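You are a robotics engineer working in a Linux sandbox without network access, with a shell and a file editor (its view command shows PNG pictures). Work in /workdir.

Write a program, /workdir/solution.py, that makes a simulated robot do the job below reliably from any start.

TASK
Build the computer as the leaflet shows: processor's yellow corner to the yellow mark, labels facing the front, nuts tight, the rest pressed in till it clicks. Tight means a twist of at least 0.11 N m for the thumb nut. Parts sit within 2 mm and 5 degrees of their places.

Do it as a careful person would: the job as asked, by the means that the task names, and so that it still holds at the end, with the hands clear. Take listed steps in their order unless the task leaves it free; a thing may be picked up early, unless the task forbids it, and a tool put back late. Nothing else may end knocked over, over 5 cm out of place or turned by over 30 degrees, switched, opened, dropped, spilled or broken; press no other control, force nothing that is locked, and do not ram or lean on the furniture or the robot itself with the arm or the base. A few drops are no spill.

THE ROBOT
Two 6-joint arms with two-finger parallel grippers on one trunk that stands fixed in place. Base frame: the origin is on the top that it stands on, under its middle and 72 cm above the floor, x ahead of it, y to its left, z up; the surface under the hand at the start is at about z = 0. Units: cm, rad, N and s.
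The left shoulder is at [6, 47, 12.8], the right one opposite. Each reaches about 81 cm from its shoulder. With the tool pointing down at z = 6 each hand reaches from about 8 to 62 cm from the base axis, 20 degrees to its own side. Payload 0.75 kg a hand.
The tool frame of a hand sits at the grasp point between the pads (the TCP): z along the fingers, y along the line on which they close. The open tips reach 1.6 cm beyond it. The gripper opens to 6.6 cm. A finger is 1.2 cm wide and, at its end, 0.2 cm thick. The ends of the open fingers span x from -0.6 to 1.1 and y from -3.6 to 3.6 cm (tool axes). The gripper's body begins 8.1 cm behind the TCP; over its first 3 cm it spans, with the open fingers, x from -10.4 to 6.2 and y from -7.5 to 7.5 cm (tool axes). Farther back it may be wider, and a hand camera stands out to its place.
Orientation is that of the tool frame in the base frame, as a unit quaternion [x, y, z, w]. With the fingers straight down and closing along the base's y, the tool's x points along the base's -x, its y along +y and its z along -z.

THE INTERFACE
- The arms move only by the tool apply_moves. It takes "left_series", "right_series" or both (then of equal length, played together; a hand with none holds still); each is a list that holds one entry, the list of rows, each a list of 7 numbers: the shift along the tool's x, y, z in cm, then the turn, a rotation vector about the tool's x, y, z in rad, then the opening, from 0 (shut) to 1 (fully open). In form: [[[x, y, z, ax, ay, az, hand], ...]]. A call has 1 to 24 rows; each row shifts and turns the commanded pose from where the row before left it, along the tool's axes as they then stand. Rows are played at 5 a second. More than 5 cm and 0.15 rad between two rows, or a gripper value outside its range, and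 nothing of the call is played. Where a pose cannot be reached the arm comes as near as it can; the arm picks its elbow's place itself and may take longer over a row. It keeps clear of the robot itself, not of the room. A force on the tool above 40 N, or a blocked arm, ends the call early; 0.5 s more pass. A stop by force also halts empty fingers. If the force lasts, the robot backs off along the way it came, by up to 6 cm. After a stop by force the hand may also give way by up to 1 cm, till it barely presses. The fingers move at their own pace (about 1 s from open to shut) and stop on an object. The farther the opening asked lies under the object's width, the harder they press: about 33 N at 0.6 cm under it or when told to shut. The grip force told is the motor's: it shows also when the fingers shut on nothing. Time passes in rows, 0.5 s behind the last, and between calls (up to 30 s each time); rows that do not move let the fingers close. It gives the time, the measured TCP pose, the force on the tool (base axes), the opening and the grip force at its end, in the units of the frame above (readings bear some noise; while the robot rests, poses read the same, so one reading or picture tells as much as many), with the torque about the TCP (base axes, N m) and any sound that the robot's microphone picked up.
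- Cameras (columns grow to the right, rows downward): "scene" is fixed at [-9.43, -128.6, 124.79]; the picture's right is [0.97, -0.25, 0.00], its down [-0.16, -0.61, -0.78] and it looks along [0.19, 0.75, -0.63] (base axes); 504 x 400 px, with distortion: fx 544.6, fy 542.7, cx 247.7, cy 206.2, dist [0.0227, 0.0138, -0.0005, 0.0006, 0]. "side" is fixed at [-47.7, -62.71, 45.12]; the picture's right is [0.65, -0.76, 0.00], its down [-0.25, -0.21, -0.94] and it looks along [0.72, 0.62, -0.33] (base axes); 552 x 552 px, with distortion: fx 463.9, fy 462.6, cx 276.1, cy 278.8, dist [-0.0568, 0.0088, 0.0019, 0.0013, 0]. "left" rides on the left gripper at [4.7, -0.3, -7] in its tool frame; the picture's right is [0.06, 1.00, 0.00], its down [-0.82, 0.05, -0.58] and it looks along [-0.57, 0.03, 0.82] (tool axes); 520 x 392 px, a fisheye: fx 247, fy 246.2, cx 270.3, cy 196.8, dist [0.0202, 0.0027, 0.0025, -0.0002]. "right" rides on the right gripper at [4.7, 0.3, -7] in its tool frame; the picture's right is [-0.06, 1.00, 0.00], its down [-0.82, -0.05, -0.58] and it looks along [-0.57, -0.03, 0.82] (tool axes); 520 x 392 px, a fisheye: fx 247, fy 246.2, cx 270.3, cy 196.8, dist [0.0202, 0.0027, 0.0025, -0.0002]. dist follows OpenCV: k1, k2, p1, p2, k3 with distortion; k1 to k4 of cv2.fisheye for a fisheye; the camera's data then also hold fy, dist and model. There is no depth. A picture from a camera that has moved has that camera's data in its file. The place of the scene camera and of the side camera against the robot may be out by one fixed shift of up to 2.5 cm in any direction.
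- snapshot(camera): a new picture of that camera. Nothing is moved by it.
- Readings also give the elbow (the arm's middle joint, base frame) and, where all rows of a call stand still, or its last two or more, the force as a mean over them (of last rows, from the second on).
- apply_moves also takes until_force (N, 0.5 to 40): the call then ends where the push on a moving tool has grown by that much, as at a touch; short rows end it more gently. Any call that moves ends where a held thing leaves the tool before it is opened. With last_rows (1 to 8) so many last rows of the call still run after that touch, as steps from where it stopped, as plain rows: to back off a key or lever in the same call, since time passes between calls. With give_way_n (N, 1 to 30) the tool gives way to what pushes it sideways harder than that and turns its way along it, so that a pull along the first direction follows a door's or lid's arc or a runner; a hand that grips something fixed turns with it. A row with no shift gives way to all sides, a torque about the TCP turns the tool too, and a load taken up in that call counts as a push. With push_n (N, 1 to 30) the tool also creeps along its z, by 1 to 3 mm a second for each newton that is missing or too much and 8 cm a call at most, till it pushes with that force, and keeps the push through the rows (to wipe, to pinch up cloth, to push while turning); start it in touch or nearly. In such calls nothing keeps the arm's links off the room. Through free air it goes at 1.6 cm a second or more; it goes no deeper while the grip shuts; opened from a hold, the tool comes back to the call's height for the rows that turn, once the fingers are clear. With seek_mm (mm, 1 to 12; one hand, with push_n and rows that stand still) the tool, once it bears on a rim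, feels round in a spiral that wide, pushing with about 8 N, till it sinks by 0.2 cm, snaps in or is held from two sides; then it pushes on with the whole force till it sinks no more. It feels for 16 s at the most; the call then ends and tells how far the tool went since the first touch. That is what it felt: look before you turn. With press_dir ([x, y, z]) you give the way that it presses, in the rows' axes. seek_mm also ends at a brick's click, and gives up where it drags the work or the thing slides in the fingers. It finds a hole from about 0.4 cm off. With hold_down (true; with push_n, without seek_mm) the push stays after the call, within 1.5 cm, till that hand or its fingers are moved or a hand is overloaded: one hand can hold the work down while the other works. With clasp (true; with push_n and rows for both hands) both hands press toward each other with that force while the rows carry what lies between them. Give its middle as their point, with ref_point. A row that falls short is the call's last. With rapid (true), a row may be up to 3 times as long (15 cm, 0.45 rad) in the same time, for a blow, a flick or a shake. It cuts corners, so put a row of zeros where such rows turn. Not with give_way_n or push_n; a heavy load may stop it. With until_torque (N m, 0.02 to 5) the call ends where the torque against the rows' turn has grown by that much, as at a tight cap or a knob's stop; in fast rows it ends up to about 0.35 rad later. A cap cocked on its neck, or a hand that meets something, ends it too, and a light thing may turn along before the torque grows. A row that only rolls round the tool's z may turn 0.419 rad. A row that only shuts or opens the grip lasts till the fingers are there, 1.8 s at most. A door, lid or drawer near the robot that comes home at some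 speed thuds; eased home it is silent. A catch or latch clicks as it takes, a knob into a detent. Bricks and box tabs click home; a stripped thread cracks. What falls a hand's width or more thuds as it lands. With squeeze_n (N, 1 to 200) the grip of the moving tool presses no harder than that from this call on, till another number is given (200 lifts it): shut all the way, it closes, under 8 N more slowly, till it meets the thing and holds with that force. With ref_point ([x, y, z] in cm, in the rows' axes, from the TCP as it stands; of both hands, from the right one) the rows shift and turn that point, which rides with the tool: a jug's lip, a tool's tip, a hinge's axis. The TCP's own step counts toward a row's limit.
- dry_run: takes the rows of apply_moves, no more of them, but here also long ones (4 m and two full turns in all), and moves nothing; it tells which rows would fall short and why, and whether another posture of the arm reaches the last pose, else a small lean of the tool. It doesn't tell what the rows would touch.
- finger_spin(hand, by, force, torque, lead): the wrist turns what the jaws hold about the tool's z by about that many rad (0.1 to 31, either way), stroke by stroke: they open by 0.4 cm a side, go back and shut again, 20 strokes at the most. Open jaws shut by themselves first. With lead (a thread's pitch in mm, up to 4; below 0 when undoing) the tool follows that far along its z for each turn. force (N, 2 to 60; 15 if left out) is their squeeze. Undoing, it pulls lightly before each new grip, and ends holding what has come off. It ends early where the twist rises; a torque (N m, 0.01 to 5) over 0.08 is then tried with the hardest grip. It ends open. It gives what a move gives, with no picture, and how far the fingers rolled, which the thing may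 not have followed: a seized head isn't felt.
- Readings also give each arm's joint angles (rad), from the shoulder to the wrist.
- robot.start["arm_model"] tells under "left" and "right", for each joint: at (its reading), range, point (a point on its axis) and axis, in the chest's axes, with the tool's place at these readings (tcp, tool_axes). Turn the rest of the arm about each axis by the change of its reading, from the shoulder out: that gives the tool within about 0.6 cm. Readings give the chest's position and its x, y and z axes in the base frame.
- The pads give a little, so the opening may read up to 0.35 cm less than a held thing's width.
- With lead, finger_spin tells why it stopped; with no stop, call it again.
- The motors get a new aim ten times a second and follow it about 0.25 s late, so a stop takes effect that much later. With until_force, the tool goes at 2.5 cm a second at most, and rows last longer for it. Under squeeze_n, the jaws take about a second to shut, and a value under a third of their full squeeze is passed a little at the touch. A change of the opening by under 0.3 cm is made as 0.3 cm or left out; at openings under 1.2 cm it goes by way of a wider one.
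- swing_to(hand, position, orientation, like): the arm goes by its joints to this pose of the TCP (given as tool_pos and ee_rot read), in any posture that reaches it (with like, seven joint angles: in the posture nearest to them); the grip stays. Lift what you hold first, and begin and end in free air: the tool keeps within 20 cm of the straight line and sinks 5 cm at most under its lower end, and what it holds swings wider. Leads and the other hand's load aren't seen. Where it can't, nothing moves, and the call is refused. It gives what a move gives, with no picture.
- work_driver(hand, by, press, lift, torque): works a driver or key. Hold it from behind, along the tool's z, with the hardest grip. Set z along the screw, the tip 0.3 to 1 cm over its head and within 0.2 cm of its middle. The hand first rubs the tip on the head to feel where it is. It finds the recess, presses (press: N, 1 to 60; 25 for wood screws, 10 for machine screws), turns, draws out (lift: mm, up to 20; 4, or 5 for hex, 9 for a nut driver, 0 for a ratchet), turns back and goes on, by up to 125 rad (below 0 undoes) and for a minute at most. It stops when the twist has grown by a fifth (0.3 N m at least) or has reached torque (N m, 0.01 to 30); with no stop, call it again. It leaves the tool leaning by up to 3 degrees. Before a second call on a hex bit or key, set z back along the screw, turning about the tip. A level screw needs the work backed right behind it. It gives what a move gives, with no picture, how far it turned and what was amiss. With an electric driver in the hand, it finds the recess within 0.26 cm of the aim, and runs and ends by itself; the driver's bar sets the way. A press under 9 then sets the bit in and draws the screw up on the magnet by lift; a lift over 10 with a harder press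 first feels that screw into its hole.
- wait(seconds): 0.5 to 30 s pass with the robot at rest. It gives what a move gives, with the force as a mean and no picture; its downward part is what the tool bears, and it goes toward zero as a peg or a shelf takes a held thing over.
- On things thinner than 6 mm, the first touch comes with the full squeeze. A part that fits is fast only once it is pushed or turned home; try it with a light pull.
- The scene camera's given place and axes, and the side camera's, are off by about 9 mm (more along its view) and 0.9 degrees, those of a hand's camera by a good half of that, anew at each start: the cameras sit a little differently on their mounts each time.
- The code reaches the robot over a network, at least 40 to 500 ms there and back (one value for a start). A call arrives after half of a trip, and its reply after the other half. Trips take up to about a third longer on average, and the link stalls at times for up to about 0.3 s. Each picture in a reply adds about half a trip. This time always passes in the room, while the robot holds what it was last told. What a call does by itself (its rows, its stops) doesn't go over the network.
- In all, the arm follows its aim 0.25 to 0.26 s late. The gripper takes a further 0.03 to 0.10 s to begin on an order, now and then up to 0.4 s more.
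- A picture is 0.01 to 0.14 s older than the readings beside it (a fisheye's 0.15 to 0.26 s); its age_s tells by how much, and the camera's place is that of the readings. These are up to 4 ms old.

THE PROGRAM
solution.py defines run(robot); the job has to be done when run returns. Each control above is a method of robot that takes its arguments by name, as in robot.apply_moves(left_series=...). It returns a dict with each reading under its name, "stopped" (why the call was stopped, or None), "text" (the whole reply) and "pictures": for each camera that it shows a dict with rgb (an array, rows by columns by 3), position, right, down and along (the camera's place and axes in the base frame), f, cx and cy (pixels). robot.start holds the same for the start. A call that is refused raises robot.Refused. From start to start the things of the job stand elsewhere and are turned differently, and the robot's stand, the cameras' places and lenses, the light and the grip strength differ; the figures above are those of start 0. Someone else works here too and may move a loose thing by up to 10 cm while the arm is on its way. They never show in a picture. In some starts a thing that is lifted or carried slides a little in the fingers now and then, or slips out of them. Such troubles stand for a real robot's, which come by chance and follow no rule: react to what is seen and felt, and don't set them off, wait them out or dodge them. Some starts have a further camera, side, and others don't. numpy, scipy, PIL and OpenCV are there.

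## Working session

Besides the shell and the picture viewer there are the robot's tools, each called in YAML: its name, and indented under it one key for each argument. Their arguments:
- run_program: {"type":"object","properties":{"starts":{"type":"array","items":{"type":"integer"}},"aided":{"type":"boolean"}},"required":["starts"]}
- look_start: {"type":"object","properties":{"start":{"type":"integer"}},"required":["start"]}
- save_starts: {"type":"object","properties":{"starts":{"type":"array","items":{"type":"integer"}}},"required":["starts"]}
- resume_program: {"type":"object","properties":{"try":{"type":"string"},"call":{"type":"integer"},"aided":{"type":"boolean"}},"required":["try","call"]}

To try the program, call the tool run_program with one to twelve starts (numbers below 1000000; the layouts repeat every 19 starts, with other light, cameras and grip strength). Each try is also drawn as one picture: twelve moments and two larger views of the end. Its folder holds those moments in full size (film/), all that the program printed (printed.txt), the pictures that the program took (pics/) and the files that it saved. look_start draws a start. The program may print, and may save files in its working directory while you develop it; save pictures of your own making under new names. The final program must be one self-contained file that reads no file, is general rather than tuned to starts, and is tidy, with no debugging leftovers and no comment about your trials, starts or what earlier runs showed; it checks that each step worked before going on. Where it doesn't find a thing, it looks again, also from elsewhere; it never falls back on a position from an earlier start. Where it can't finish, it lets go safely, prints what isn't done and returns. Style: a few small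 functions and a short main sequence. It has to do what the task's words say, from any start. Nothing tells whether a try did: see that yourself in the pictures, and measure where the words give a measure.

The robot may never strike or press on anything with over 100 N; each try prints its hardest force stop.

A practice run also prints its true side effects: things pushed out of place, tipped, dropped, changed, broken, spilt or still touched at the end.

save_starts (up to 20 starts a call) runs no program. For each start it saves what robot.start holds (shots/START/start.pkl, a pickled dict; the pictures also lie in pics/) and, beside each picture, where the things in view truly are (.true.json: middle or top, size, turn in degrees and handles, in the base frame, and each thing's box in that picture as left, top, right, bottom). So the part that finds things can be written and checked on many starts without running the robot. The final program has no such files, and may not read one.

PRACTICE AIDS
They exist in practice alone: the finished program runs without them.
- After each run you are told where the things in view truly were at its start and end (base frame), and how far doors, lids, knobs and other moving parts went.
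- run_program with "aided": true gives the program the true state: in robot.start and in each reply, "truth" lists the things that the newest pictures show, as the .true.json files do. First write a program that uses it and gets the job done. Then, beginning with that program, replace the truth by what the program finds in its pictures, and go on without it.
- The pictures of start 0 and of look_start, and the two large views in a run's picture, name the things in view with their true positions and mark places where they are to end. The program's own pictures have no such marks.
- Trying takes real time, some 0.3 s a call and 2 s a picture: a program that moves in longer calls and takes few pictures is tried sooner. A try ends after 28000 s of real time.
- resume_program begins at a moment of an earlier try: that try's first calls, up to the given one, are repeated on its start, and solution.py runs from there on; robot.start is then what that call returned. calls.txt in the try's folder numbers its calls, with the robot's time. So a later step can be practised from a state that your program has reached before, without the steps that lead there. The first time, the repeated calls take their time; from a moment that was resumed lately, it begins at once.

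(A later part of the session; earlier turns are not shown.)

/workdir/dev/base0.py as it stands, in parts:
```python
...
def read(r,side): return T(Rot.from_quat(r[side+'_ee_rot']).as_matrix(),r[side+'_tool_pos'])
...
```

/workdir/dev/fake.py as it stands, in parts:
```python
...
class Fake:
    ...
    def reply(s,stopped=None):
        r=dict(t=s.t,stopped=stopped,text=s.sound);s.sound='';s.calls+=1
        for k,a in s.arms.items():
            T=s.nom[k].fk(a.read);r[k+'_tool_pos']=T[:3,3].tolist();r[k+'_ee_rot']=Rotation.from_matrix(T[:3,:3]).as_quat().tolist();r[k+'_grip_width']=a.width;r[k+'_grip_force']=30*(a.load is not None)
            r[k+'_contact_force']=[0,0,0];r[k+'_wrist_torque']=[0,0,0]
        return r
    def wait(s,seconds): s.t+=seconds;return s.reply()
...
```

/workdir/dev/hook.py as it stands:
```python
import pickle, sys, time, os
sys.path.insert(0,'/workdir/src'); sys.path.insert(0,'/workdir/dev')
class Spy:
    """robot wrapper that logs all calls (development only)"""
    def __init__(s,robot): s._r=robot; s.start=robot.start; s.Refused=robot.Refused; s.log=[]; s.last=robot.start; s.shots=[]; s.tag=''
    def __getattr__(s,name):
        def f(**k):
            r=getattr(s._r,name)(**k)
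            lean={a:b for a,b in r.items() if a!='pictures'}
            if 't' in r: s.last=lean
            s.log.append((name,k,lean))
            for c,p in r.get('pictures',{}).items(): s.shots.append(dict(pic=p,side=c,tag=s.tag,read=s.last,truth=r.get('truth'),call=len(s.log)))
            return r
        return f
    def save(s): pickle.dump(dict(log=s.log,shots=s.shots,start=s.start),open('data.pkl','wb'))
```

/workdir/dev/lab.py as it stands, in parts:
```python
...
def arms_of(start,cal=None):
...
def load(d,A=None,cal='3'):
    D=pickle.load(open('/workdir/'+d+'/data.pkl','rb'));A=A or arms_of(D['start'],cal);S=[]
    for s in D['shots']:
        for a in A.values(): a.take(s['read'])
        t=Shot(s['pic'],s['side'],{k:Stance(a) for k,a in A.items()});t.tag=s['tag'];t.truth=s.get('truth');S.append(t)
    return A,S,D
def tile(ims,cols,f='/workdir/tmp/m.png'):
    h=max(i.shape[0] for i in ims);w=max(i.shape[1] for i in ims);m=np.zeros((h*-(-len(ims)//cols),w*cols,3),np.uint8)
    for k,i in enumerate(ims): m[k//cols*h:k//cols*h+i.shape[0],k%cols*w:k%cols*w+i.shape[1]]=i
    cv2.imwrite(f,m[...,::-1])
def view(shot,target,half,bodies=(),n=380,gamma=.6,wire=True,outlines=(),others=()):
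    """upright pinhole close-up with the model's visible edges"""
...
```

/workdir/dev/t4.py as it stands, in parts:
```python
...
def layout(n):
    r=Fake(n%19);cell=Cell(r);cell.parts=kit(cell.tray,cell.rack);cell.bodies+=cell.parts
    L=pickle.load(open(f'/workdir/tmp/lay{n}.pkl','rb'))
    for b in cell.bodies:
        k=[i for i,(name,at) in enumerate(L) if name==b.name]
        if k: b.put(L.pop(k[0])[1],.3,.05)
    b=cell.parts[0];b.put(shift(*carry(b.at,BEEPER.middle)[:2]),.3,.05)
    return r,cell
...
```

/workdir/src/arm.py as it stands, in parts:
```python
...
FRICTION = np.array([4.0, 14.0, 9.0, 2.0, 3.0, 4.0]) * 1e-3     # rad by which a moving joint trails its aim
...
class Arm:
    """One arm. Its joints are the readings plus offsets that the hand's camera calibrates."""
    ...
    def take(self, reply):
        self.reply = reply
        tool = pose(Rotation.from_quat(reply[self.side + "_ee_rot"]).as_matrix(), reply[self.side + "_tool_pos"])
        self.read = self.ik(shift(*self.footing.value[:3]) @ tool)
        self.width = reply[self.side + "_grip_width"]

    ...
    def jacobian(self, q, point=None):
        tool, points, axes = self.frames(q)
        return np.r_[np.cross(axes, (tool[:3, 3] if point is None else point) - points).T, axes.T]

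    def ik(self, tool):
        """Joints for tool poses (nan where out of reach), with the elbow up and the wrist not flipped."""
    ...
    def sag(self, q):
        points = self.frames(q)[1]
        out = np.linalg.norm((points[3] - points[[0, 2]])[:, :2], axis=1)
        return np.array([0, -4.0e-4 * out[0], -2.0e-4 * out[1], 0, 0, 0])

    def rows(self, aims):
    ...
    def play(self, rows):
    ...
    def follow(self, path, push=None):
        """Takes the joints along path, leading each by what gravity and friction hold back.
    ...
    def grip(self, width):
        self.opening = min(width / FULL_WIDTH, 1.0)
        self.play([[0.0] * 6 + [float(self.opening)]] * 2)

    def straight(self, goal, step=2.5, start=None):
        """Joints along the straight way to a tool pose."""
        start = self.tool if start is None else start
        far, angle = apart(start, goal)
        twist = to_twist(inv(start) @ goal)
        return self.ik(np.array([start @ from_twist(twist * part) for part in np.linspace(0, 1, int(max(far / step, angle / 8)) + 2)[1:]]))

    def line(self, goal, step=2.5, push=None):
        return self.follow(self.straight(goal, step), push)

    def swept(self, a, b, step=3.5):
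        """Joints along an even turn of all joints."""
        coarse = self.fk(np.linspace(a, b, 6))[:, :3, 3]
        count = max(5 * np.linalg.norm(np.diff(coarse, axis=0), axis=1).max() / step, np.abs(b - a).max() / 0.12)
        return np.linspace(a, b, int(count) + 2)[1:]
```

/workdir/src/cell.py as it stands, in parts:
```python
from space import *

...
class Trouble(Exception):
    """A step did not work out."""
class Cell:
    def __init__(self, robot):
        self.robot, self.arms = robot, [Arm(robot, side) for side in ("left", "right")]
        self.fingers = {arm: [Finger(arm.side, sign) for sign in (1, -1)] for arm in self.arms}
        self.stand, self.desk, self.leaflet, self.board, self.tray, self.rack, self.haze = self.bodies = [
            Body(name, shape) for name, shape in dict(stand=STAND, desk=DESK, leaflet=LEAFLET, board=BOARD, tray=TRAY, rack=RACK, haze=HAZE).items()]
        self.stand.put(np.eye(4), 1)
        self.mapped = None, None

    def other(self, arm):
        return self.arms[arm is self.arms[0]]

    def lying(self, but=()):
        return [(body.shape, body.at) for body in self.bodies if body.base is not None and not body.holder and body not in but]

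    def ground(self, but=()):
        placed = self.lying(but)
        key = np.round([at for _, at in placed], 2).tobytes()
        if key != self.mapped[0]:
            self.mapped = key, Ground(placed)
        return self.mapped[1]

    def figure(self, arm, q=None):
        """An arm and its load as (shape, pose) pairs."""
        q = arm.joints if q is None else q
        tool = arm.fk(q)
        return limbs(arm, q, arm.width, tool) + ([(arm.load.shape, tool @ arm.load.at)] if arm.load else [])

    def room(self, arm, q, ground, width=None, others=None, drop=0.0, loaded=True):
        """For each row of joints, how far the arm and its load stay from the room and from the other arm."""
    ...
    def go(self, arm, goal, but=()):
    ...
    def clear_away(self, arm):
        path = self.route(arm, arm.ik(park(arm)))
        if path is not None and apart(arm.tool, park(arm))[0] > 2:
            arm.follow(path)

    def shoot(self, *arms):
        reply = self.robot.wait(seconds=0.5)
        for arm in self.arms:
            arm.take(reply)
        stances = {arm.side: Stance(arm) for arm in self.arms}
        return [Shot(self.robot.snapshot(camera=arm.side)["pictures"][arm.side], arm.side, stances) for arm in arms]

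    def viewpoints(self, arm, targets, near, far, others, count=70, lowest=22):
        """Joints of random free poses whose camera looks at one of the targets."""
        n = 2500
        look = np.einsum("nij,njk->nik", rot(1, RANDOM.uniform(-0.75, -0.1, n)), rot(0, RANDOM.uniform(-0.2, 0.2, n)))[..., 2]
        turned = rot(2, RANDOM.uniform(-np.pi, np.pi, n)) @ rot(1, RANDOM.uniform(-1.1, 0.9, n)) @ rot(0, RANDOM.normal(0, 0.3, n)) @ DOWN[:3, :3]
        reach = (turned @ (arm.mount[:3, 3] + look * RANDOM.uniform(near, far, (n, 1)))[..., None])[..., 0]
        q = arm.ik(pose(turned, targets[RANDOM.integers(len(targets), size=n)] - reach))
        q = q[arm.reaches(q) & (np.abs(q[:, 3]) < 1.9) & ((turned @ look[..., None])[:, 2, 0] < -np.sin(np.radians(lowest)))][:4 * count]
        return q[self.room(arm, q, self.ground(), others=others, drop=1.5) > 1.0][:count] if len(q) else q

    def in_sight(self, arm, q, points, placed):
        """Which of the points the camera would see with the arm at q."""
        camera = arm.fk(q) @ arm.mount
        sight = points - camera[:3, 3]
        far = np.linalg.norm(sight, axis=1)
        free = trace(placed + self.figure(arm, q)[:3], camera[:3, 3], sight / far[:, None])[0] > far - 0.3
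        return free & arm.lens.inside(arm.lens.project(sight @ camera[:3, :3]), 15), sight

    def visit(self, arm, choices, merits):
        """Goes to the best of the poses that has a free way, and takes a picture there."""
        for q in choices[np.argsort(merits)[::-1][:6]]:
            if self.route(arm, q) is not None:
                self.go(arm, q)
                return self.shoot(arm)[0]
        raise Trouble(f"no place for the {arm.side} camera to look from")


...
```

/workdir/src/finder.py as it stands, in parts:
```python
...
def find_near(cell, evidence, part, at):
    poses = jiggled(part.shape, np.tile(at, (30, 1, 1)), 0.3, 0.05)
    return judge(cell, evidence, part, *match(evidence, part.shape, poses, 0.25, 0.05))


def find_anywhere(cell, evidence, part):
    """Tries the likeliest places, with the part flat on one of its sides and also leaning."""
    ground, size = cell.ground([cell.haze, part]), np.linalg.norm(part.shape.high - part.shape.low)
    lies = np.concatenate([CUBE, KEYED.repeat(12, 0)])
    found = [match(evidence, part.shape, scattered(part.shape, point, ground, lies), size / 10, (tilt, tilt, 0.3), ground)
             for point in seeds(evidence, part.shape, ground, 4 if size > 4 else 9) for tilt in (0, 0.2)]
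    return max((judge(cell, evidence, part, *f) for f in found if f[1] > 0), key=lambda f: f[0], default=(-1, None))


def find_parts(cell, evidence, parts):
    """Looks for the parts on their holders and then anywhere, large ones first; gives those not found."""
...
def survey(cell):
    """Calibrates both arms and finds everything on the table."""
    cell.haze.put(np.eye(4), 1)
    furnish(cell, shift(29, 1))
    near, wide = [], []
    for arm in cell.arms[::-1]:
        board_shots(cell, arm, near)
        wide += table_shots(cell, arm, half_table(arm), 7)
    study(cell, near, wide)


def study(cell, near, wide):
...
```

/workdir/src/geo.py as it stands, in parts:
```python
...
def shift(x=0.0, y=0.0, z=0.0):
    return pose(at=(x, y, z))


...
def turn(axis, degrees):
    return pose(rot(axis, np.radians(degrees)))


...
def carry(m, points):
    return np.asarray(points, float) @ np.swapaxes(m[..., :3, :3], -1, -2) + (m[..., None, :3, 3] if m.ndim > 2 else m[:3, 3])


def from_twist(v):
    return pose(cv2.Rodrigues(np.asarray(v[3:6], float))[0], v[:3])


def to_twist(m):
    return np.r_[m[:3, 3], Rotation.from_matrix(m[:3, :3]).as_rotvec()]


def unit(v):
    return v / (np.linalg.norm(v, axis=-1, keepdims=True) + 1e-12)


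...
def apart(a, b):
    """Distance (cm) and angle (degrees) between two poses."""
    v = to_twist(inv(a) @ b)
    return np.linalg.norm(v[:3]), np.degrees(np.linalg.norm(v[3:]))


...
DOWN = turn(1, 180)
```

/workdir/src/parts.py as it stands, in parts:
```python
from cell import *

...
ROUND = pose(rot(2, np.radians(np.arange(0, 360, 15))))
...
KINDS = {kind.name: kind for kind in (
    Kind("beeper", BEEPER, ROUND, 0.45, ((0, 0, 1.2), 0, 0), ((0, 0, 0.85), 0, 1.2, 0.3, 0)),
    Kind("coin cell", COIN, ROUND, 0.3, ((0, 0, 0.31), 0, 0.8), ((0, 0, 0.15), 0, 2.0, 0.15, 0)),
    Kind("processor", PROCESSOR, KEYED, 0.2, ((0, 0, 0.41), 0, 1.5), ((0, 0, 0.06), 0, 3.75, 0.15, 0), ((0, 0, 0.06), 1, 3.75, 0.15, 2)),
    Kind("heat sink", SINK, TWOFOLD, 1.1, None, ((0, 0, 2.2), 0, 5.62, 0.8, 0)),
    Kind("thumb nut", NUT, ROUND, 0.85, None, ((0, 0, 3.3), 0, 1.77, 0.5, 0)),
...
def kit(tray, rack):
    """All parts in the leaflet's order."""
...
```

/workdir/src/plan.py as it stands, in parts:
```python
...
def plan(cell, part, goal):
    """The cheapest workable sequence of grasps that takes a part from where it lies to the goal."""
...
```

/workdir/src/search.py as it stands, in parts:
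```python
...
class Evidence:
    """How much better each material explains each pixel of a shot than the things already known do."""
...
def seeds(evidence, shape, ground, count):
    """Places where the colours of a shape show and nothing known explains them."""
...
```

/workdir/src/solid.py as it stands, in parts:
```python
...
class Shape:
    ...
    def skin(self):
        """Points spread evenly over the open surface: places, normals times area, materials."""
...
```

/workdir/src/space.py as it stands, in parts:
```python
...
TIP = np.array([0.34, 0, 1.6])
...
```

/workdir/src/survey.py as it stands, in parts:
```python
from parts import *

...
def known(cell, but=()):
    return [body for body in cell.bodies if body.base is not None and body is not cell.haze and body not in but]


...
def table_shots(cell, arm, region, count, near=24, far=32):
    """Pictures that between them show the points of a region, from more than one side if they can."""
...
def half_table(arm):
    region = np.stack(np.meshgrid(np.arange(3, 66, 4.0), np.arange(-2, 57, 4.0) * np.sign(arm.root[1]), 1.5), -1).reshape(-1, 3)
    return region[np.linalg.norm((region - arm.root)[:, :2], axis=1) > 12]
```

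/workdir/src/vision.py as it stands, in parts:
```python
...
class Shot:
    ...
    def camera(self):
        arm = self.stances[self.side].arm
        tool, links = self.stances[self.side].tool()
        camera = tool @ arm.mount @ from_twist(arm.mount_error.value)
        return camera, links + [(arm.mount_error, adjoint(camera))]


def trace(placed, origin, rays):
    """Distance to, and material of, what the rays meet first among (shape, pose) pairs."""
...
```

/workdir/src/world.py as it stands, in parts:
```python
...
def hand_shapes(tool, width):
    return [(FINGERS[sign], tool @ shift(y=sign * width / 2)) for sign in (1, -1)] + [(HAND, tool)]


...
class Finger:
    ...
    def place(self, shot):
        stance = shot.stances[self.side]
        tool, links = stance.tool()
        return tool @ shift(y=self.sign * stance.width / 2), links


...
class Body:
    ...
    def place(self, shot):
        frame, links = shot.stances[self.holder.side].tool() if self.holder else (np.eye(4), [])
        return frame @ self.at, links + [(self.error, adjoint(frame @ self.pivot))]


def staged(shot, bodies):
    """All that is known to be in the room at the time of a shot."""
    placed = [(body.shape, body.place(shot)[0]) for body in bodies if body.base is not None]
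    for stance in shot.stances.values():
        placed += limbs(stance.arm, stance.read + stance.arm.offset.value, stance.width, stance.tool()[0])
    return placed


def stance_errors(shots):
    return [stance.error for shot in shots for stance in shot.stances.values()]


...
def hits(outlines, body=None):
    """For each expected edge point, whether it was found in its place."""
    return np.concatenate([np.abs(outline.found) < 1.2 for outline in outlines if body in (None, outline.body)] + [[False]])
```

```bash
cd /workdir && python - <<'E'
s=open('src/finder.py').read()
s=s.replace('''def find_anywhere(cell, evidence, part):''','''def find_anywhere(cell, evidence, part, points=None):''')
s=s.replace("for point in seeds(evidence, part.shape, ground, 4 if size > 4 else 9) for","for point in points or seeds(evidence, part.shape, ground, 4 if size > 4 else 9) for")
s=s.replace("    study(cell, near, wide)\n","    return study(cell, near, wide)\n")
s+='''

# ---------------------------------------------------------------- measuring a part from close by

def open_surface(shape, at):
    return carry(at, shape.skin[0][::4][(shape.skin[1][::4] @ at[2, :3]) > -1e-6])


def close_shots(cell, part, count):
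    """Pictures of a lying part from different sides, taken by the nearer arm."""
    middle, points = carry(part.at, part.shape.middle), open_surface(part.shape, part.at)
    arm = min(cell.arms, key=lambda arm: np.linalg.norm(arm.root - middle) + 99 * bool(arm.load))
    near = 12 + 0.5 * (part.shape.high - part.shape.low).max()
    cell.free_hand(arm)
    choices = cell.viewpoints(arm, middle[None], near, near + 8, [], lowest=35)
    share = np.array([cell.in_sight(arm, q, points, cell.lying([part]))[0].mean() for q in choices])
    sights = middle - (arm.fk(choices) @ arm.mount)[:, :3, 3]
    merits, shots = 4 * share - 0.08 * np.linalg.norm(sights, axis=1) + 0.8 * unit(sights)[:, 2].clip(-0.8) ** 2, []
    for _ in range(count):
        shots.append(cell.visit(arm, choices, merits - 0.25 * np.abs(choices - arm.joints).max(1)))
        merits -= 4 * (unit(sights) @ unit(middle - shots[-1].camera()[0][:3, 3]) - 0.5).clip(0)
    return shots


def upright(part, at):
    """A round part that nearly stands is taken to stand."""
    middle = part.shape.middle
    stands = part.kind.alike is ROUND and at[2, 2] > 0.96
    return (shift(*carry(at, middle) - middle), 0.015) if stands else (at, 0.08)


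def refine(cell, shots, part, reaches=(6, 4, 3, 2)):
    """Fits a lying part to close shots; tells whether the last of them bears that out."""
    at, loose = upright(part, part.at)
    part.put(at, 0.3, 0.3, 0.2, loose, loose, 0.08, pivot=carry(at, part.shape.middle))
    outlines = fit(shots, known(cell), [part], [part.error, *stance_errors(shots)], reaches)
    found = hits([outline for outline in outlines if outline.shot is shots[-1]])
    return found.mean() > 0.45 or (len(found) < 12 and hits(outlines).mean() > 0.55)


def search_again(cell, part):
    """Looks for a part around its last place, and then all over the table."""
    last, part.base = None if part.base is None else part.at[:3, 3], None
    for attempt in range(3):
        shots = []
        for arm in cell.arms:
            region = half_table(arm)
            if last is not None and attempt == 0:
                region = region[np.linalg.norm((region - last)[:, :2], axis=1) < 14]
            if len(region) > 6 and not arm.load:
                cell.free_hand(arm)
                shots += table_shots(cell, arm, region, 3 + len(region) // 50, 21, 29)
        if not find_parts(cell, [Evidence(shot, staged(shot, known(cell))) for shot in shots], [part]):
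            return
    raise Trouble(f"the {part.name} was not found")


def pinpoint(cell, part):
    """Measures where a part lies, searching for it if it is not where it was; gives the shots."""
    for _ in range(3):
        if part.base is not None:
            shots, at = close_shots(cell, part, 2), part.at
            evidence = [Evidence(shot, staged(shot, known(cell, [part]))) for shot in shots]
            middle = carry(at, part.shape.middle)
            tries = [find_near(cell, evidence, part, at), find_anywhere(cell, evidence, part, [middle])]
            if part.kind.alike is ROUND:
                merit, standing = find_near(cell, evidence, part, shift(*middle - part.shape.middle))
                tries.append((1.25 * merit, standing))
            merit, best = max(tries, key=lambda found: found[0])
            part.put(best if merit > 0 else at, 0.3, 0.05)
            if merit > 0 and refine(cell, shots, part):
                return shots
        search_again(cell, part)
    raise Trouble(f"the {part.name} could not be made out")
'''
open('src/finder.py','w').write(s)
s=open('src/cell.py').read()
s=s.replace('''    def shoot(self''','''    def widen(self, arm):
        """Opens the fingers as far as there is room."""
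        widths = np.linspace(FULL_WIDTH, arm.width, 5)
        rooms = self.room(arm, np.tile(arm.joints, (5, 1)), self.ground(), widths)
        width = widths[np.argmax(rooms > min(rooms[-1] - 0.01, 0.3))]
        if width > arm.width + 0.4:
            arm.grip(width)

    def free_hand(self, arm):
        """Readies a hand for looking: open, and with the other arm out of the way."""
        self.clear_away(self.other(arm))
        self.widen(arm)

    def shoot(self''')
s=s.replace('''                self.go(arm, q)
                return''','''                self.go(arm, q)
                self.widen(arm)
                return''')
s=s.replace("self.room(arm, q, self.ground(), others=others, drop=1.5) > 1.0","self.room(arm, q, self.ground(), FULL_WIDTH, others, 1.5) > 1.0")
s=s.replace('''        free = trace(placed + self.figure(arm, q)[:3],''','''        free = trace(placed + hand_shapes(arm.fk(q), FULL_WIDTH),''')
open('src/cell.py','w').write(s)
E
cat > src/work.py <<'E'
from plan import *


# ---------------------------------------------------------------- taking, passing and placing parts

PAD = TIP - 0.4 * Z


def reach(arm, goal, step=2.5, exact=0.04):
    """Moves the tool straight to a pose, allowing for the error seen in the last pictures."""
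    goal = goal @ inv(arm.trim)
    for _ in range(4):
        path = arm.straight(goal, step)
        if not np.all(np.isfinite(path)) or not arm.follow(path):
            raise Trouble(f"the {arm.side} arm did not get there: {arm.reply['stopped']}")
        far, angle = apart(arm.tool, goal)
        if far < 2 * exact + 0.02 and angle < 15 * exact and np.hypot(*(arm.tool - goal)[:2, 3]) < exact:
            return


def sighted(cell, shots):
    """Keeps the tools' errors that a fit to these shots has found."""
    for arm in cell.arms:
        arm.trim = from_twist(shots[-1].stances[arm.side].error.value)


def hold(arm, part, at, loose=0.3):
    part.put(at, loose, 0.05, loose, 0.025, loose / 2, 0.025, holder=arm, pivot=PAD)
    arm.load = part


def close_on(arm, part, grasp, width):
    """Shuts the fingers on a part, which centres it between them."""
    at = part.holder.tool @ part.holder.trim @ part.at if part.holder else part.at
    off = to_twist(inv(arm.tool @ arm.trim) @ at @ grasp) * (1, 0, 1, 0, 1, 0)
    arm.grip(0)
    if not width - 0.5 < arm.width < width + 0.25:
        arm.grip(arm.width + 1.2)
        return False
    hold(arm, part, from_twist(off) @ inv(grasp))
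    return True


def withdraw(cell, arm):
    """Backs the open fingers off along their length, or upward where that is not possible."""
    tool = arm.tool @ arm.trim
    for goal in (tool @ shift(z=-3.5), shift(z=3.5) @ tool, tool @ shift(z=-2)):
        if np.all(np.isfinite(arm.straight(goal))):
            return reach(arm, goal, 1.2, 1)


def pick(cell, arm, part, shots, number, options):
    """Takes a lying part by the numbered grasp and lifts it."""
    tools, widths, _ = part.kind.grasps
    aim = options.at[number] @ tools[number]
    grasp, middle = inv(options.at[number]) @ aim, carry(part.at, part.shape.middle)
    arm.trim = np.eye(4)
    cell.clear_away(cell.other(arm))
    arm.grip(widths[number] + 2 * options.gap[number])
    cell.go(arm, arm.ik(aim @ shift(z=-3)))
    cell.widen(arm)
    part.put(options.at[number], 0.3, 0.05)
    shots = shots + cell.shoot(arm)
    if not refine(cell, shots, part) or np.linalg.norm(carry(part.at, part.shape.middle) - middle) > 0.6:
        raise Trouble(f"the {part.name} is not where it was")
    sighted(cell, shots)
    part.put(min(part.at @ part.kind.alike, key=lambda at: apart(at @ grasp, aim)[1]), 0.3, 0.05)
    arm.grip(widths[number] + 2 * options.gap[number])
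    reach(arm, part.at @ grasp @ shift(z=-1.2), 1.2, 0.08)
    reach(arm, part.at @ grasp, 0.6)
    if not close_on(arm, part, grasp, widths[number]):
        withdraw(cell, arm)
        raise Trouble(f"the {part.name} was missed")
    reach(arm, shift(z=4) @ arm.tool @ arm.trim, 1.0, 1)


def post_watcher(cell, arm, points, shunned=()):
    """Puts the other arm where its camera sees the points from the side, clear of this arm."""
    watcher, middle = cell.other(arm), points.mean(0)
    others = [item for q in (arm.joints, *shunned) for item in cell.figure(arm, q)]
    choices = np.concatenate([cell.viewpoints(watcher, middle[None], near, near + 8, others, 40, 15) for near in (13, 21)])
    share = np.array([cell.in_sight(watcher, q, points, cell.lying() + cell.figure(arm)[:5])[0].mean() for q in choices])
    sights = middle - (watcher.fk(choices) @ watcher.mount)[:, :3, 3]
    crossing = np.linalg.norm(np.cross(unit(sights), unit(middle - (arm.tool @ arm.mount)[:3, 3])), axis=1)
    merits = 4 * share + 2 * crossing - 0.15 * np.linalg.norm(sights, axis=1) + 1.5 * unit(sights)[:, 2].clip(None, -0.45)
    return cell.visit(watcher, choices, merits - 0.15 * np.abs(choices - watcher.joints).max(1))


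def measure_held(cell, arm, reaches=(12, 7, 4, 3, 2)):
    """Fits the held part and the board to a picture from each hand; gives the share of the part's edges found."""
    part, shots = arm.load, cell.shoot(*cell.arms)
    hold(arm, part, part.at)
    cell.board.put(cell.board.at, 0.1, 0.1, 1e-3, 1e-4, 1e-4, 0.003)
    outlines = fit(shots, known(cell), [part, cell.board, *cell.fingers[arm]], [part.error, cell.board.error, *stance_errors(shots)],
                   reaches, lambda body: 2.5 if body is part else 5)
    sighted(cell, shots)
    cell.last = shots, outlines
    return hits(outlines, part).mean()


def line_up(cell, arm, part, seat):
    """Brings a held part right over its seat (in the board's frame), watched by both cameras."""
    over = lambda height: shift(z=part.kind.entry + height) @ cell.board.at @ seat @ inv(part.at)
    arm.trim = np.eye(4)
    cell.go(arm, arm.ik(over(1.6)))
    points = np.r_[open_surface(part.shape, cell.board.at @ seat @ shift(z=part.kind.entry + 0.5)), open_surface(part.shape, cell.board.at @ seat)]
    post_watcher(cell, arm, points[points[:, 2] < np.median(points[:, 2]) + 1], [arm.ik(over(-part.kind.entry))])
    for attempt in range(6):
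        share = measure_held(cell, arm)
        off = to_twist(inv(over(0.35) @ part.at) @ arm.tool @ arm.trim @ part.at)
        print("  held", round(share, 2), off[:3].round(2), np.degrees(off[3:]).round(1), to_twist(part.at @ inv(part.base)).round(2)[[0, 2, 4]])
        if share < 0.35:
            raise Trouble(f"the {part.name} is not seen in the hand")
        if attempt and np.hypot(*off[:2]) < 0.035 + 0.01 * attempt and np.linalg.norm(off[3:]) < 0.012 + 0.002 * attempt:
            return
        reach(arm, over(0.35), 0.6)
E
cat > dev/ck.py <<'E'
"""checkpoints of the Cell for resumed tries (development only)"""
from hook import *
import model,world,parts,cell as cellmod,io,numpy as np
def named():
    d={}
    for m in(model,world,cellmod,parts):
        for k,v in vars(m).items():
            if type(v).__name__=='Shape': d[k]=v
    for k,v in parts.KINDS.items(): d['K'+k]=v
    for k,v in world.FINGERS.items(): d['F%d'%k]=v
    return d
def save(cell,name,**more):
    ids={id(v):k for k,v in named().items()};ids[id(cell.robot)]='robot';m=cell.mapped;cell.mapped=None,None;last=cell.__dict__.pop('last',None)
    class P(pickle.Pickler):
        def persistent_id(s,o): return ids.get(id(o))
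    P(open(name+'.ck','wb')).dump((cell,more));cell.mapped=m;cell.last=last
    n=getattr(cell.robot,'log',None)
    if n is not None: print('ck',name,len(n)+cell.robot.base)
def restore(path,robot):
    d=named();d['robot']=robot
    class U(pickle.Unpickler):
        def persistent_load(s,k): return d[k]
    cell,more=U(open(path,'rb')).load()
    for p,n in zip(cell.parts,parts.kit(cell.tray,cell.rack)): p.seat,p.home=n.seat,n.home
    return cell,more
E
python - <<'E'
s=open('/workdir/dev/hook.py').read()
s=s.replace("s.tag=''","s.tag=''; s.base=0")
open('/workdir/dev/hook.py','w').write(s)
s=open('/workdir/src/cell.py').read()
s=s.replace("        self.mapped = None, None\n","        self.mapped, self.parts = (None, None), kit(self.tray, self.rack)\n        self.bodies += self.parts\n").replace("from space import *","from parts import *")
open('/workdir/src/cell.py','w').write(s)
s=open('/workdir/src/parts.py').read().replace("from cell import *","from space import *");open('/workdir/src/parts.py','w').write(s)
s=open('/workdir/src/survey.py').read().replace("from parts import *","from cell import *");open('/workdir/src/survey.py','w').write(s)
for f in('t1','t4'):
    s=open(f'/workdir/dev/{f}.py').read().replace("cell.parts=kit(cell.tray,cell.rack);cell.bodies+=cell.parts","0");open(f'/workdir/dev/{f}.py','w').write(s)
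E
cat > solution.py <<'E'
import sys; sys.path.insert(0,'/workdir/dev')
from hook import *
from work import *
import ck,traceback
def run(robot):
    r=Spy(robot);cell=Cell(r)
    try:
        print([p.name for p in survey(cell)]);ck.save(cell,'survey')
        p=cell.parts[0];shots=pinpoint(cell,p);print(p.at.round(2)[:3]);ck.save(cell,'pin',shots=shots)
        cost,chain,pi,pl=plan(cell,p,cell.board.at@p.seat);arm,i=chain[0]
        pick(cell,arm,p,shots,i,pi);print(arm.width,arm.reply['text']);ck.save(cell,'pick')
        seat=inv(cell.board.at)@pl.at[i];line_up(cell,arm,p,seat);ck.save(cell,'over',seat=seat,last=cell.last)
    except Exception: traceback.print_exc(file=sys.stdout)
    finally: r.save()
E
```

```text
(no output)
```

run_program:
  starts: [14]
  aided: true

```text
start 14: the program ran to its end; ended at 278 s after 120 calls; force stops 0; side effects: pc beeper is still touched; picture: runs/012_start14/film.png
truly, at the start (base frame, cm): processor middle [23.1, -21.8, 1.5], turned -1.0 degrees; heat sink middle [53.3, -38.7, 1.7], turned 47.0 degrees; thumb nut middle [28.7, -17.2, 1.5], turned 155.0 degrees; thumb nut middle [29.3, -22.3, 2.6], turned -81.0 degrees; thumb nut middle [29.8, -25.8, 2.6], turned -81.0 degrees; thumb nut middle [30.4, -29.2, 2.6], turned -81.0 degrees; cooling fan middle [25.5, -36.6, 1.4], turned -22.0 degrees; memory stick middle [30.1, 35.5, 2.3], turned 25.0 degrees; memory stick middle [32.0, 31.4, 2.3], turned 25.0 degrees; graphics card middle [25.9, 44.7, 4.1], turned -65.0 degrees; network card middle [28.5, 40.5, 3.7], turned -65.0 degrees; disk drive middle [34.9, -32.6, 5.6], turned -81.0 degrees; disk drive middle [39.5, -31.8, 5.6], turned -81.0 degrees; coin cell middle [23.8, -26.5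, 1.5], turned -81.0 degrees; beeper middle [16.3, -2.4, 0.6], turned 178.0 degrees; mainboard frame middle [33.8, 4.0, 2.5], turned -90.0 degrees
truly, at the end (base frame, cm): processor middle [23.1, -21.8, 1.5], turned -1.0 degrees; heat sink middle [53.3, -38.7, 1.7], turned 47.0 degrees; thumb nut middle [28.7, -17.2, 1.5], turned 155.0 degrees; thumb nut middle [29.3, -22.3, 2.6], turned -81.0 degrees; thumb nut middle [29.8, -25.8, 2.6], turned -81.0 degrees; thumb nut middle [30.4, -29.2, 2.6], turned -81.0 degrees; cooling fan middle [25.5, -36.6, 1.4], turned -22.0 degrees; memory stick middle [30.1, 35.5, 2.3], turned 25.0 degrees; memory stick middle [32.0, 31.4, 2.3], turned 25.0 degrees; graphics card middle [25.9, 44.7, 4.1], turned -65.0 degrees; network card middle [28.5, 40.5, 3.7], turned -65.0 degrees; disk drive middle [34.9, -32.6, 5.6], turned -81.0 degrees; disk drive middle [39.5, -31.8, 5.6], turned -81.0 degrees; coin cell middle [23.8, -26.5, 1.5], turned -81.0 degrees; beeper middle [25.8, 13.6, 3.5], turned 134.0 degrees; mainboard frame middle [33.8, 4.0, 2.5], turned -90.0 degrees
[]
ck survey 83
[[ 1.00e+00 -0.00e+00  0.00e+00  1.60e+01]
 [ 0.00e+00  1.00e+00 -0.00e+00 -2.26e+00]
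 [-0.00e+00  0.00e+00  1.00e+00  1.00e-02]]
ck pin 90
1.05 t: 260.3
left_tool_pos: [16.01, -3.04, 6.37]
left_ee_rot: [0.12, 0.992, -0.028, -0.025]
left_contact_force: [-0.6, -1.9, -7.0]
left_wrist_torque: [-0.25, -0.1, -0.01]
left_grip_width: 1.05
left_grip_force: 33.3
left_joint angles: [1.347, 0.583, 0.0, 1.269, 0.068, 1.257, 1.086]
left_elbow: [10.71, 25.99, 34.6]
right_tool_pos: [27.31, -40.35, 24.13]
right_ee_rot: [-0.386, 0.923, -0.01, 0.003]
right_contact_force: [2.8, 0.1, -0.2]
right_wrist_torque: [-0.04, 0.05, 0.04]
right_grip_width: 6.6
right_grip_force: 0.0
right_joint angles: [0.319, -0.454, 0.0, 1.967, -0.019, 1.621, -0.475]
right_elbow: [-1.41, -49.42, 42.38]
left joints allow a turn about the tool's z of: [4.014, -1.92]
chest position: [0.0, -0.01, 12.8]
chest axes: [[1.0, 0.0, 0.0], [0.0, 1.0, 0.0], [0.0, 0.0, 1.0]]
ck pick 108
  held 0.54 [0.22 0.23 1.16] [-2.5  0.   0.2] [ 0.02 -0.24 -0.05]
  held 0.42 [-0.04 -0.02  0.09] [-0.8  0.2 -0.2] [ 0.03 -0.02 -0.01]
ck over 120
```

```bash
cd /workdir/dev && cat > v5.py <<'E'
from lab import *
from work import *
import ck
ims=[]
for f in sys.argv[2:]:
    cell,more=ck.restore('/workdir/runs/'+f+'.ck',None);shots,outl=more['last']
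    for a in cell.arms:
        if a.load: p=a.load;c=carry(p.place(shots[0])[0],p.shape.middle)
    if 'part' in more: p=more['part'];c=carry(p.place(shots[0])[0],p.shape.middle)
    B=[b for b in cell.bodies[3:]]+cell.fingers[cell.arms[0]]+cell.fingers[cell.arms[1]]
    ims+=[view(s,c-.4*Z,float(sys.argv[1]),B,380,outlines=[o for o in outl if o.body is p]) for s in shots]
tile(ims,min(4,len(ims)))
E
python v5.py 2.5 012_start14/over
```

```text
(no output)
```

View /workdir/tmp/m.png

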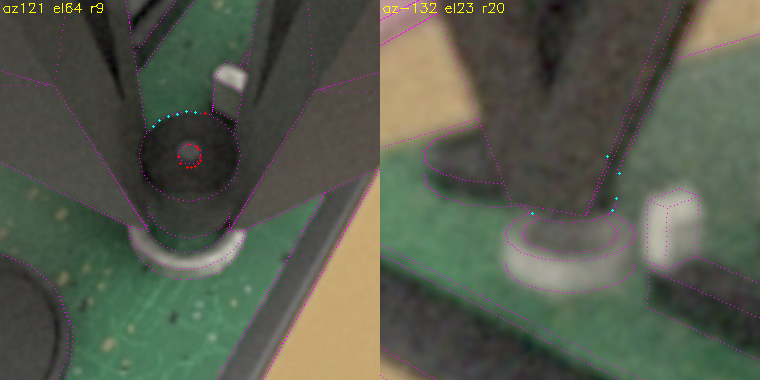

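```bash
cd /workdir/dev && cat > lg.py <<'E'
from lab import *
from work import *
import ck
run,ckn,side,a,b=sys.argv[1:6]
cell,more=ck.restore(f'/workdir/runs/{run}/{ckn}.ck',None);D=pickle.load(open(f'/workdir/runs/{run}/data.pkl','rb'));arm=[x for x in cell.arms if x.side==side][0]
for i,(n,k,r) in enumerate(D['log']):
    if int(a)<=i<int(b) and 't' in r and n!='wait' and (n!='apply_moves' or side+'_series' in k):
        arm.take(r);print(i+1,n[:5],len(k.get(side+'_series',[[]])[0]),(carry(arm.tool,TIP)).round(2),round(arm.width,2),np.round(r[side+'_contact_force']),r['stopped'] or '',[l for l in r['text'].split('\n') if 'sound' in l or 'heard' in l] or '')
E
python lg.py 012_start14 pick left 90 120; python -c "
from lab import *
from work import *
import ck
c,m=ck.restore('/workdir/runs/012_start14/pick.ck',None);p=c.parts[0];print(p.at.round(2),to_twist(c.arms[0].trim).round(3))
c,m=ck.restore('/workdir/runs/012_start14/over.ck',None);p=c.parts[0];print(p.at.round(2),to_twist(c.arms[0].trim).round(3))"
```

```text
93 apply 2 [26.65 40.34 22.63] 2.79 [ 2. -1.  1.]  
94 apply 20 [15.85 -2.2   3.58] 2.79 [-4. 13. -1.]  
95 apply 2 [15.88 -2.33  3.63] 6.6 [-3. 15. -2.]  
98 apply 2 [15.88 -2.37  3.64] 2.79 [-2.  8.  1.]  
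99 apply 2 [16.01 -2.21  1.73] 2.79 [ 0. -3.  5.]  
100 apply 1 [16.13 -2.16  1.45] 2.79 [  4. -15.  -2.]  
101 apply 1 [16.2  -2.27  1.53] 2.79 [ 0. -0. -6.]  
102 apply 1 [16.03 -2.3   1.73] 2.79 [ 1. -3. -6.]  
103 apply 2 [16.15 -2.17  0.72] 2.79 [ 0. -3.  4.]  
104 apply 1 [16.09 -2.31  0.45] 2.79 [-3. 13.  1.]  
105 apply 1 [16.1  -2.26  0.46] 2.79 [  4. -12.  -3.]  
106 apply 1 [16.1  -2.21  0.47] 2.79 [ 1. -6. -5.]  
107 apply 2 [16.01 -2.14  0.44] 1.05 [  2. -12.   1.]  
108 apply 5 [16.03 -2.29  4.45] 1.05 [-1. -2. -7.]  
109 apply 14 [25.5  14.18  4.45] 1.05 [-0.  1.  3.]  
116 apply 3 [25.34 14.03  2.91] 1.05 [-5.  9. -2.]  
117 apply 1 [25.38 13.97  3.15] 1.05 [-0. -1. -7.]  
[[-0.    1.    0.    0.32]
 [ 1.   -0.    0.   -0.  ]
 [-0.    0.   -1.    2.04]
 [ 0.    0.    0.    1.  ]] [ 0.034 -0.006  0.007  0.     0.    -0.   ]
[[-0.    1.    0.06  0.24]
 [ 1.    0.    0.   -0.01]
 [ 0.    0.06 -1.    1.79]
 [ 0.    0.    0.    1.  ]] [-0.004  0.008  0.078 -0.     0.003  0.   ]
```

```bash
cd /workdir/dev && cat > fr.py <<'E'
from lab import *
def moves(run):
    D=pickle.load(open(f'/workdir/runs/{run}/data.pkl','rb'));A=arms_of(D['start']);out={}
    for s,a in A.items():
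        cmd=a.tool;rows=[];prev=a.read.copy();pc=prev.copy()
        for n,k,r in D['log']:
            if 't' not in r: continue
            a.take(r)
            if s+'_series' in k:
                Q=[pc]
                for row in k[s+'_series'][0]: cmd=cmd@from_twist(np.array(row[:6]));Q.append(a.ik(cmd))
                Q=np.array(Q);pc=Q[-1];tau=a.jacobian(a.read).T@np.r_[np.array(r[s+'_contact_force'])/100,r[s+'_wrist_torque']]
                rows.append(dict(q=a.read.copy(),lag=pc-a.read,dq=a.read-prev,last=Q[-1]-Q[-2],tail=Q[-1]-Q[max(-4,-len(Q))],n=len(Q)-1,tau=tau,sag=a.sag(a.read)))
            prev=a.read.copy()
        out[s]=rows
    return out
if __name__=='__main__':
  np.set_printoptions(linewidth=200,suppress=True)
  for run in ['010_start11','011_start0','011_start16','011_start17','011_start5','012_start14']:
    for s,R in moves(run).items():
        lag=np.array([r['lag'] for r in R])*1e3;last=np.array([r['last'] for r in R]);tau=np.array([r['tau'] for r in R]);sag=np.array([r['sag'] for r in R])*1e3;txt=''
        for j in range(6):
            ok=np.abs(last[:,j])>.012;X=np.c_[np.ones(ok.sum()),np.sign(last[ok,j])];y=(lag-sag)[ok,j];c=np.linalg.lstsq(X,y,rcond=None)[0]
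            txt+=f" | {c[0]:5.1f}±{c[1]:4.1f} ({np.std(y-X@c):.1f}) K{-np.polyfit((lag-sag)[:,j],tau[:,j],1)[0]*1e3:4.0f}"
        print(run[9:],s[0],txt)
E
python fr.py
```

```text
11 l  |   0.2±-0.2 (4.4) K  -0 |   9.3± 9.3 (0.0) K   8 |   2.9± 2.9 (1.0) K  38 |   0.3±-2.7 (5.0) K  -1 |   4.9± 8.7 (2.3) K -17 |  -1.0± 5.4 (8.2) K   2
11 r  |  -2.2± 2.2 (0.0) K  17 |  11.1± 9.0 (0.3) K  27 |   7.2± 5.2 (3.9) K  37 |   7.7± 3.8 (3.3) K   4 |  -0.6± 5.0 (4.3) K  52 |  -2.9± 1.9 (3.7) K   2
0 l  |   0.0± 0.0 (nan) K  13 |  22.0± 9.9 (0.0) K  25 |  -4.7± 8.7 (1.2) K 296 |  -0.7±-1.5 (4.3) K  15 |  -1.5± 1.5 (0.8) K -41 |   2.7± 2.2 (7.9) K   3
0 r  |   2.2± 3.7 (2.6) K  12 |   9.3± 9.3 (0.0) K   6 |  10.8± 2.0 (1.4) K  42 |   0.6± 5.9 (7.1) K   9 |  -3.8± 5.2 (2.0) K  32 |  -0.7± 3.3 (4.8) K   3
16 l  |  -0.8±-0.8 (0.8) K  -1 |   1.4±-1.4 (3.8) K -17 |   5.3± 5.3 (4.4) K 232 |   2.6± 3.3 (1.7) K   7 |   1.1± 3.9 (1.9) K -80 |  -3.2± 5.5 (1.9) K  -1
16 r  |  -4.4± 4.4 (0.0) K  11 |  13.9± 6.7 (1.8) K -16 |   6.0± 9.4 (2.4) K 238 |  14.7± 5.6 (6.9) K   5 |  -6.3± 9.9 (1.9) K-104 |  -4.3± 1.5 (6.2) K  -0
17 l  |   0.0± 0.0 (nan) K  -3 |   2.2±-2.2 (0.0) K -18 |   5.7± 5.7 (1.7) K  51 |   0.6± 1.9 (3.9) K  12 |  -2.8± 2.8 (3.5) K  57 |  -0.1± 4.0 (3.0) K   3
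17 r  |  -1.1± 1.1 (0.0) K -92 |   9.2± 9.2 (3.1) K  12 |  12.7± 4.9 (4.2) K 276 |   1.9± 2.6 (3.6) K   1 |  -5.6± 3.4 (4.1) K   9 |   0.7± 4.0 (3.2) K   3
5 l  |  -5.4±-2.6 (2.4) K -11 |  10.6±10.6 (0.6) K   3 |   3.9±-3.9 (16.9) K 119 |   5.1±-6.1 (0.8) K  -3 |   6.3± 1.0 (2.6) K 127 |  -6.4± 4.6 (5.1) K   3
5 r  |   1.2±-1.2 (0.0) K  -3 |  -4.1± 4.1 (7.6) K   4 |  15.0± 5.4 (6.3) K  70 |   0.4± 2.5 (2.4) K   9 |  -7.0± 3.5 (5.5) K   0 |  -0.9± 5.4 (4.7) K   5
14 l  |  -1.2±-1.2 (0.0) K  13 |  15.7±12.4 (1.0) K  23 |   5.4± 9.8 (3.6) K 202 |   3.7±-3.7 (0.8) K   6 |  -1.8± 6.3 (4.1) K   9 |  -3.0± 7.8 (4.3) K   2
14 r  |  -1.8±-1.7 (1.6) K  16 |   0.1±-0.1 (2.4) K -24 |   6.2± 8.5 (2.3) K 119 |   9.3± 5.8 (7.0) K   9 |  -3.8± 6.1 (0.9) K  19 |  -0.4± 1.8 (4.8) K  -0
numpy/_core/_methods.py:222: RuntimeWarning: Degrees of freedom <= 0 for slice
  ret = _var(a, axis=axis, dtype=dtype, out=out, ddof=ddof,
numpy/_core/_methods.py:180: RuntimeWarning: invalid value encountered in divide
  arrmean = um.true_divide(arrmean, div, out=arrmean,
numpy/_core/_methods.py:214: RuntimeWarning: invalid value encountered in scalar divide
  ret = ret.dtype.type(ret / rcount)
```

```bash
cd /workdir/dev && cat > fr2.py <<'E'
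from fr import *
np.set_printoptions(linewidth=220,suppress=True)
R=moves('012_start14')['left']
for r in R[-34:]:
    if abs(r['tail']).max()>0: print(r['n'],'dq',(r['dq']*1e3).round().astype(int),'lag',((r['lag']-r['sag'])*1e3).round().astype(int),'tau',r['tau'].round(2))
E
python fr2.py
```

```text
9 dq [-628  427 -276   90 -293 -701] lag [ 0 34 -8  4 -5 -3] tau [ 0.43  1.18  3.87 -0.09  2.28 -0.01]
23 dq [ -213   788 -1116   108   495 -2625] lag [ -2  34 -10   6   6  -3] tau [1.65 2.43 4.91 0.25 4.48 0.02]
24 dq [ 130  -86   18 -178   20 2423] lag [ 1 30  0  0  2  7] tau [-0.21  0.59  1.73 -0.02  1.74 -0.04]
24 dq [ 160   34  103 -240 -191 2851] lag [ 1 23  3  0  0  8] tau [-0.52  0.67  1.42  0.04  1.22 -0.03]
4 dq [ 21  -2  13 -33 -21 365] lag [ 0 28  3  3 -3  0] tau [-0.38  2.    3.99  0.44  3.38  0.  ]
14 dq [ -195  -929  1460   772 -1249  -268] lag [-2  9  3 -5  0  9] tau [ 0.24  0.49 -2.89  0.13 -1.16 -0.13]
24 dq [  153   199  -346  -386   443 -1409] lag [ -1  27  -9   8   6 -16] tau [-0.25  0.93  3.77 -0.11  1.82  0.12]
24 dq [  188   234  -426  -473   553 -1783] lag [-2 29 -9  7  5 -6] tau [-0.61  1.03  3.65  0.46  2.08  0.03]
16 dq [  116   332  -291  -338   255 -1206] lag [-7 25  6 13 -4 -6] tau [ 0.52 -1.63 -1.21 -0.53  0.08 -0.  ]
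9 dq [ 463 -799  864  105 -328  474] lag [-16  -2   8  22 -14 -16] tau [ 0.75  0.52 -2.63 -0.57 -1.68 -0.04]
6 dq [-301  115 -107 -105  -86 -568] lag [-17  25  -8   9 -14 -19] tau [-0.63  0.24  2.27  0.71  1.61  0.12]
8 dq [ 394  151  -90  -51 -101 -457] lag [ -9  19 -12  16  -8 -23] tau [-1.34  0.37  3.31  0.7   2.14  0.03]
12 dq [-797  486 -790  291  454  289] lag [-4 27  4  7 -3  1] tau [-1.64  1.51  4.36  0.16  3.21 -0.02]
14 dq [ 915 -532  722 -137  145 1514] lag [-15  -2   2  11   1 -10] tau [ 1.4   0.51 -2.77 -0.11 -2.38 -0.03]
10 dq [-952  309 -165  165  244  -17] lag [-6 31 -5  4  2 -4] tau [-0.72 -0.16  2.83  0.34  1.42  0.11]
20 dq [ 537 -424  431   -6 -997 -495] lag [-11  24  -2  19   1 -16] tau [ 0.28 -1.9  -2.02 -0.13 -0.21  0.06]
16 dq [  29 -307   -3  348  635 1634] lag [-20  10 -12  18   9 -19] tau [-0.13  0.63 -0.4  -0.3  -1.08 -0.01]
20 dq [-1045  1069  -700    -4  -354 -1651] lag [-1 32 -3 -6 -4 -5] tau [-0.55  1.9   4.6  -0.05  3.08  0.03]
2 dq [  2  21  30   2 -48  -1] lag [  1  28  18   0 -14  -5] tau [-0.13 -2.36 -1.86 -0.21 -0.23 -0.01]
1 dq [  1  -2  13   4 -17  -2] lag [-3  4 11  1 -7 -3] tau [ 0.51 -0.28 -3.85  0.04 -2.74 -0.02]
1 dq [-1  0 -3  5 -1  1] lag [-3  1 -3 -3  1  4] tau [ 0.18  2.94  1.49 -0.04 -0.3  -0.08]
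1 dq [-4 -3 -1  2  4 -1] lag [ 1  1 -5 -9  5  6] tau [ 0.28  2.6   0.65  0.18 -0.74  0.  ]
2 dq [  8  12  15 -12 -25  11] lag [ 0 32  9 -3 -2 -3] tau [-0.24 -2.13 -1.72 -0.03 -0.26  0.02]
1 dq [-4  8 -5  5 -3 -7] lag [-3 29 -3 -2  0 -4] tau [-0.1   1.05  4.01  0.17  2.65  0.06]
1 dq [-1  0 -1  4  4 -3] lag [-2  2 12 -5  2 -3] tau [ 0.54 -0.2  -3.46  0.   -2.83 -0.02]
1 dq [ 1  0  0 -1  3  1] lag [ 3 -2 15 -7 -6  2] tau [-0.24  1.5  -0.89  0.04 -1.52  0.02]
5 dq [  1 -48 -57  -4 101  -2] lag [ 2 -3  1 -3  2  3] tau [-0.5   3.19  1.32 -0.06 -0.56  0.03]
14 dq [ 327 -368  597    5 -230 1108] lag [ 0 30  1  6  8 -7] tau [ 0.19 -1.11 -0.46 -0.01  0.3  -0.06]
3 dq [ -8  56 -31   2  21 -16] lag [-2 27 -7  4 10  4] tau [-0.03  1.19  3.69 -0.    1.68  0.  ]
1 dq [ 2 -3 -5 -4  7 17] lag [ 3  4 -6  5  7 -1] tau [-0.37  2.51  1.28 -0.15 -0.38 -0.03]
```

```bash
cd /workdir/dev && cat > fr3.py <<'E'
from lab import *
np.set_printoptions(linewidth=220,suppress=True)
D=pickle.load(open('/workdir/runs/012_start14/data.pkl','rb'));A=arms_of(D['start'])
r=D['log'][100][2];print({k:v for k,v in r.items() if k.startswith('left') })
for s,a in A.items():
    Q=[];J=[]
    for n,k,r in D['log']:
        if 't' in r: a.take(r);Q.append(a.read);J.append(np.delete(r[s+'_joint angles'],2))
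    Q=np.array(Q);J=np.array(J);sg=np.sign([np.corrcoef(Q[:,j],J[:,j])[0,1] for j in range(6)]);E=(Q-J*sg)*1e3;print(sg,E.mean(0).round(2),E.std(0).round(2))
    same=np.abs(np.diff(J,axis=0)).max(1)<.004;print(same.sum(),np.diff(J,axis=0)[same].std(0).round(5)*1e3,np.diff(Q,axis=0)[same].std(0).round(5)*1e3)
print(D['shots'][-1]['pic']['position'],D['shots'][-1]['pic']['right'])
E
python fr3.py
```

```text
{'left_tool_pos': [16.2, -3.04, 3.43], 'left_ee_rot': [0.119, 0.992, -0.025, -0.019], 'left_contact_force': [0.2, -0.1, -6.4], 'left_wrist_torque': [-0.33, 0.04, 0.09], 'left_grip_width': 2.79, 'left_grip_force': 0.1, 'left_joint angles': [1.349, 0.618, 0.0, 1.307, 0.056, 1.183, 1.089], 'left_elbow': [10.9, 25.31, 33.81], "left joints allow a turn about the tool's z of": [4.014, -1.92]}
[-1.  1.  1. -1.  1. -1.] [ 0.43 -0.75  1.04  0.09 -0.83 -1.02] [1.13 1.04 1.41 1.29 1.32 1.51]
54 [0.38 0.79 0.83 0.33 0.68 0.55] [0.77 1.14 1.38 0.88 1.29 1.16]
[1. 1. 1. 1. 1. 1.] [ 0.37  0.11 -0.2  -0.23  0.11  1.06] [0.6  1.04 1.59 1.24 1.35 1.37]
62 [0.25 0.63 0.94 0.45 0.47 0.37] [0.34 0.92 1.63 0.55 0.96 0.66]
[11.94 -0.24 11.11] [-0.5815  0.7584  0.2944]
```

```bash
cd /workdir && cat > solution.py <<'E'
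import sys; sys.path.insert(0,'/workdir/dev')
from hook import *
from arm import *
np.set_printoptions(linewidth=200,suppress=True)
class Pulse(Arm):
    still=2;gain_=.7
    def follow(s,path,push=None):
        if not hasattr(s,'edges'): s.edges=s.bias+np.outer((-1,1),FRICTION)
        q,aims,way=s.read,[s.aim],np.zeros(6);anchor=q.copy()
        for goal in np.asarray(path)-s.offset.value:
            moved=np.abs(goal-anchor)>1e-3;way=np.where(moved,np.sign(goal-anchor),way);anchor=np.where(moved,goal,anchor)
            mid,half=s.edges.mean(0),np.diff(s.edges,axis=0)[0]/2
            aims.append(goal+s.sag(goal)+mid+way*half)
        aims+=[aims[-1]]*s.still+[goal+s.sag(goal)+mid]
        s.aim=aims[-1];s.play(s.rows(aims));e=goal-s.read
        s.edges=s.edges+s.gain_*e*np.where(np.outer((-1,1),way)>0,1,.4)
        return True
class Still(Arm):
    def follow(s,path,push=None): return Arm.follow(s,np.r_[path,path[-1:],path[-1:]])
def run(robot):
    r=Spy(robot);cur=Arm(r,'left');cur.line(shift(25,20,22)@DOWN)
    for cls,still in((Still,0),(Pulse,2),(Pulse,4)):
        a=cls(r,'left');a.take(cur.reply);a.aim=cur.aim;a.bias=cur.bias;a.still=still;cur=a;rng=np.random.default_rng(0);E=[];C=[]
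        for P in(shift(26,14,17)@turn(2,30)@DOWN,shift(38,2,17)@turn(2,90)@DOWN,shift(22,30,17)@DOWN):
            a.follow(a.swept(a.joints,a.ik(shift(z=2)@P)))
            for k in range(5):
                goal=P@from_twist(rng.normal(size=6)*[.15,.15,0,.01,.01,.01])@shift(z=1.0*(k%2));e=[]
                for it in range(3):
                    a.line(goal,.6);d=a.tool[:3,3]-goal[:3,3];e.append([np.hypot(*d[:2]),abs(d[2]),apart(a.tool,goal)[1]])
                E.append(e);t=a.tool;a.take(robot.wait(seconds=3));C.append(apart(t,a.tool)[0])
        print(cls.__name__,still,np.sqrt((np.array(E)**2).mean(0)).round(3).tolist(),'creep',np.mean(C).round(3),np.diff(getattr(a,'edges',np.zeros((2,6))),axis=0).round(3)*500)
E
```

```text
(no output)
```

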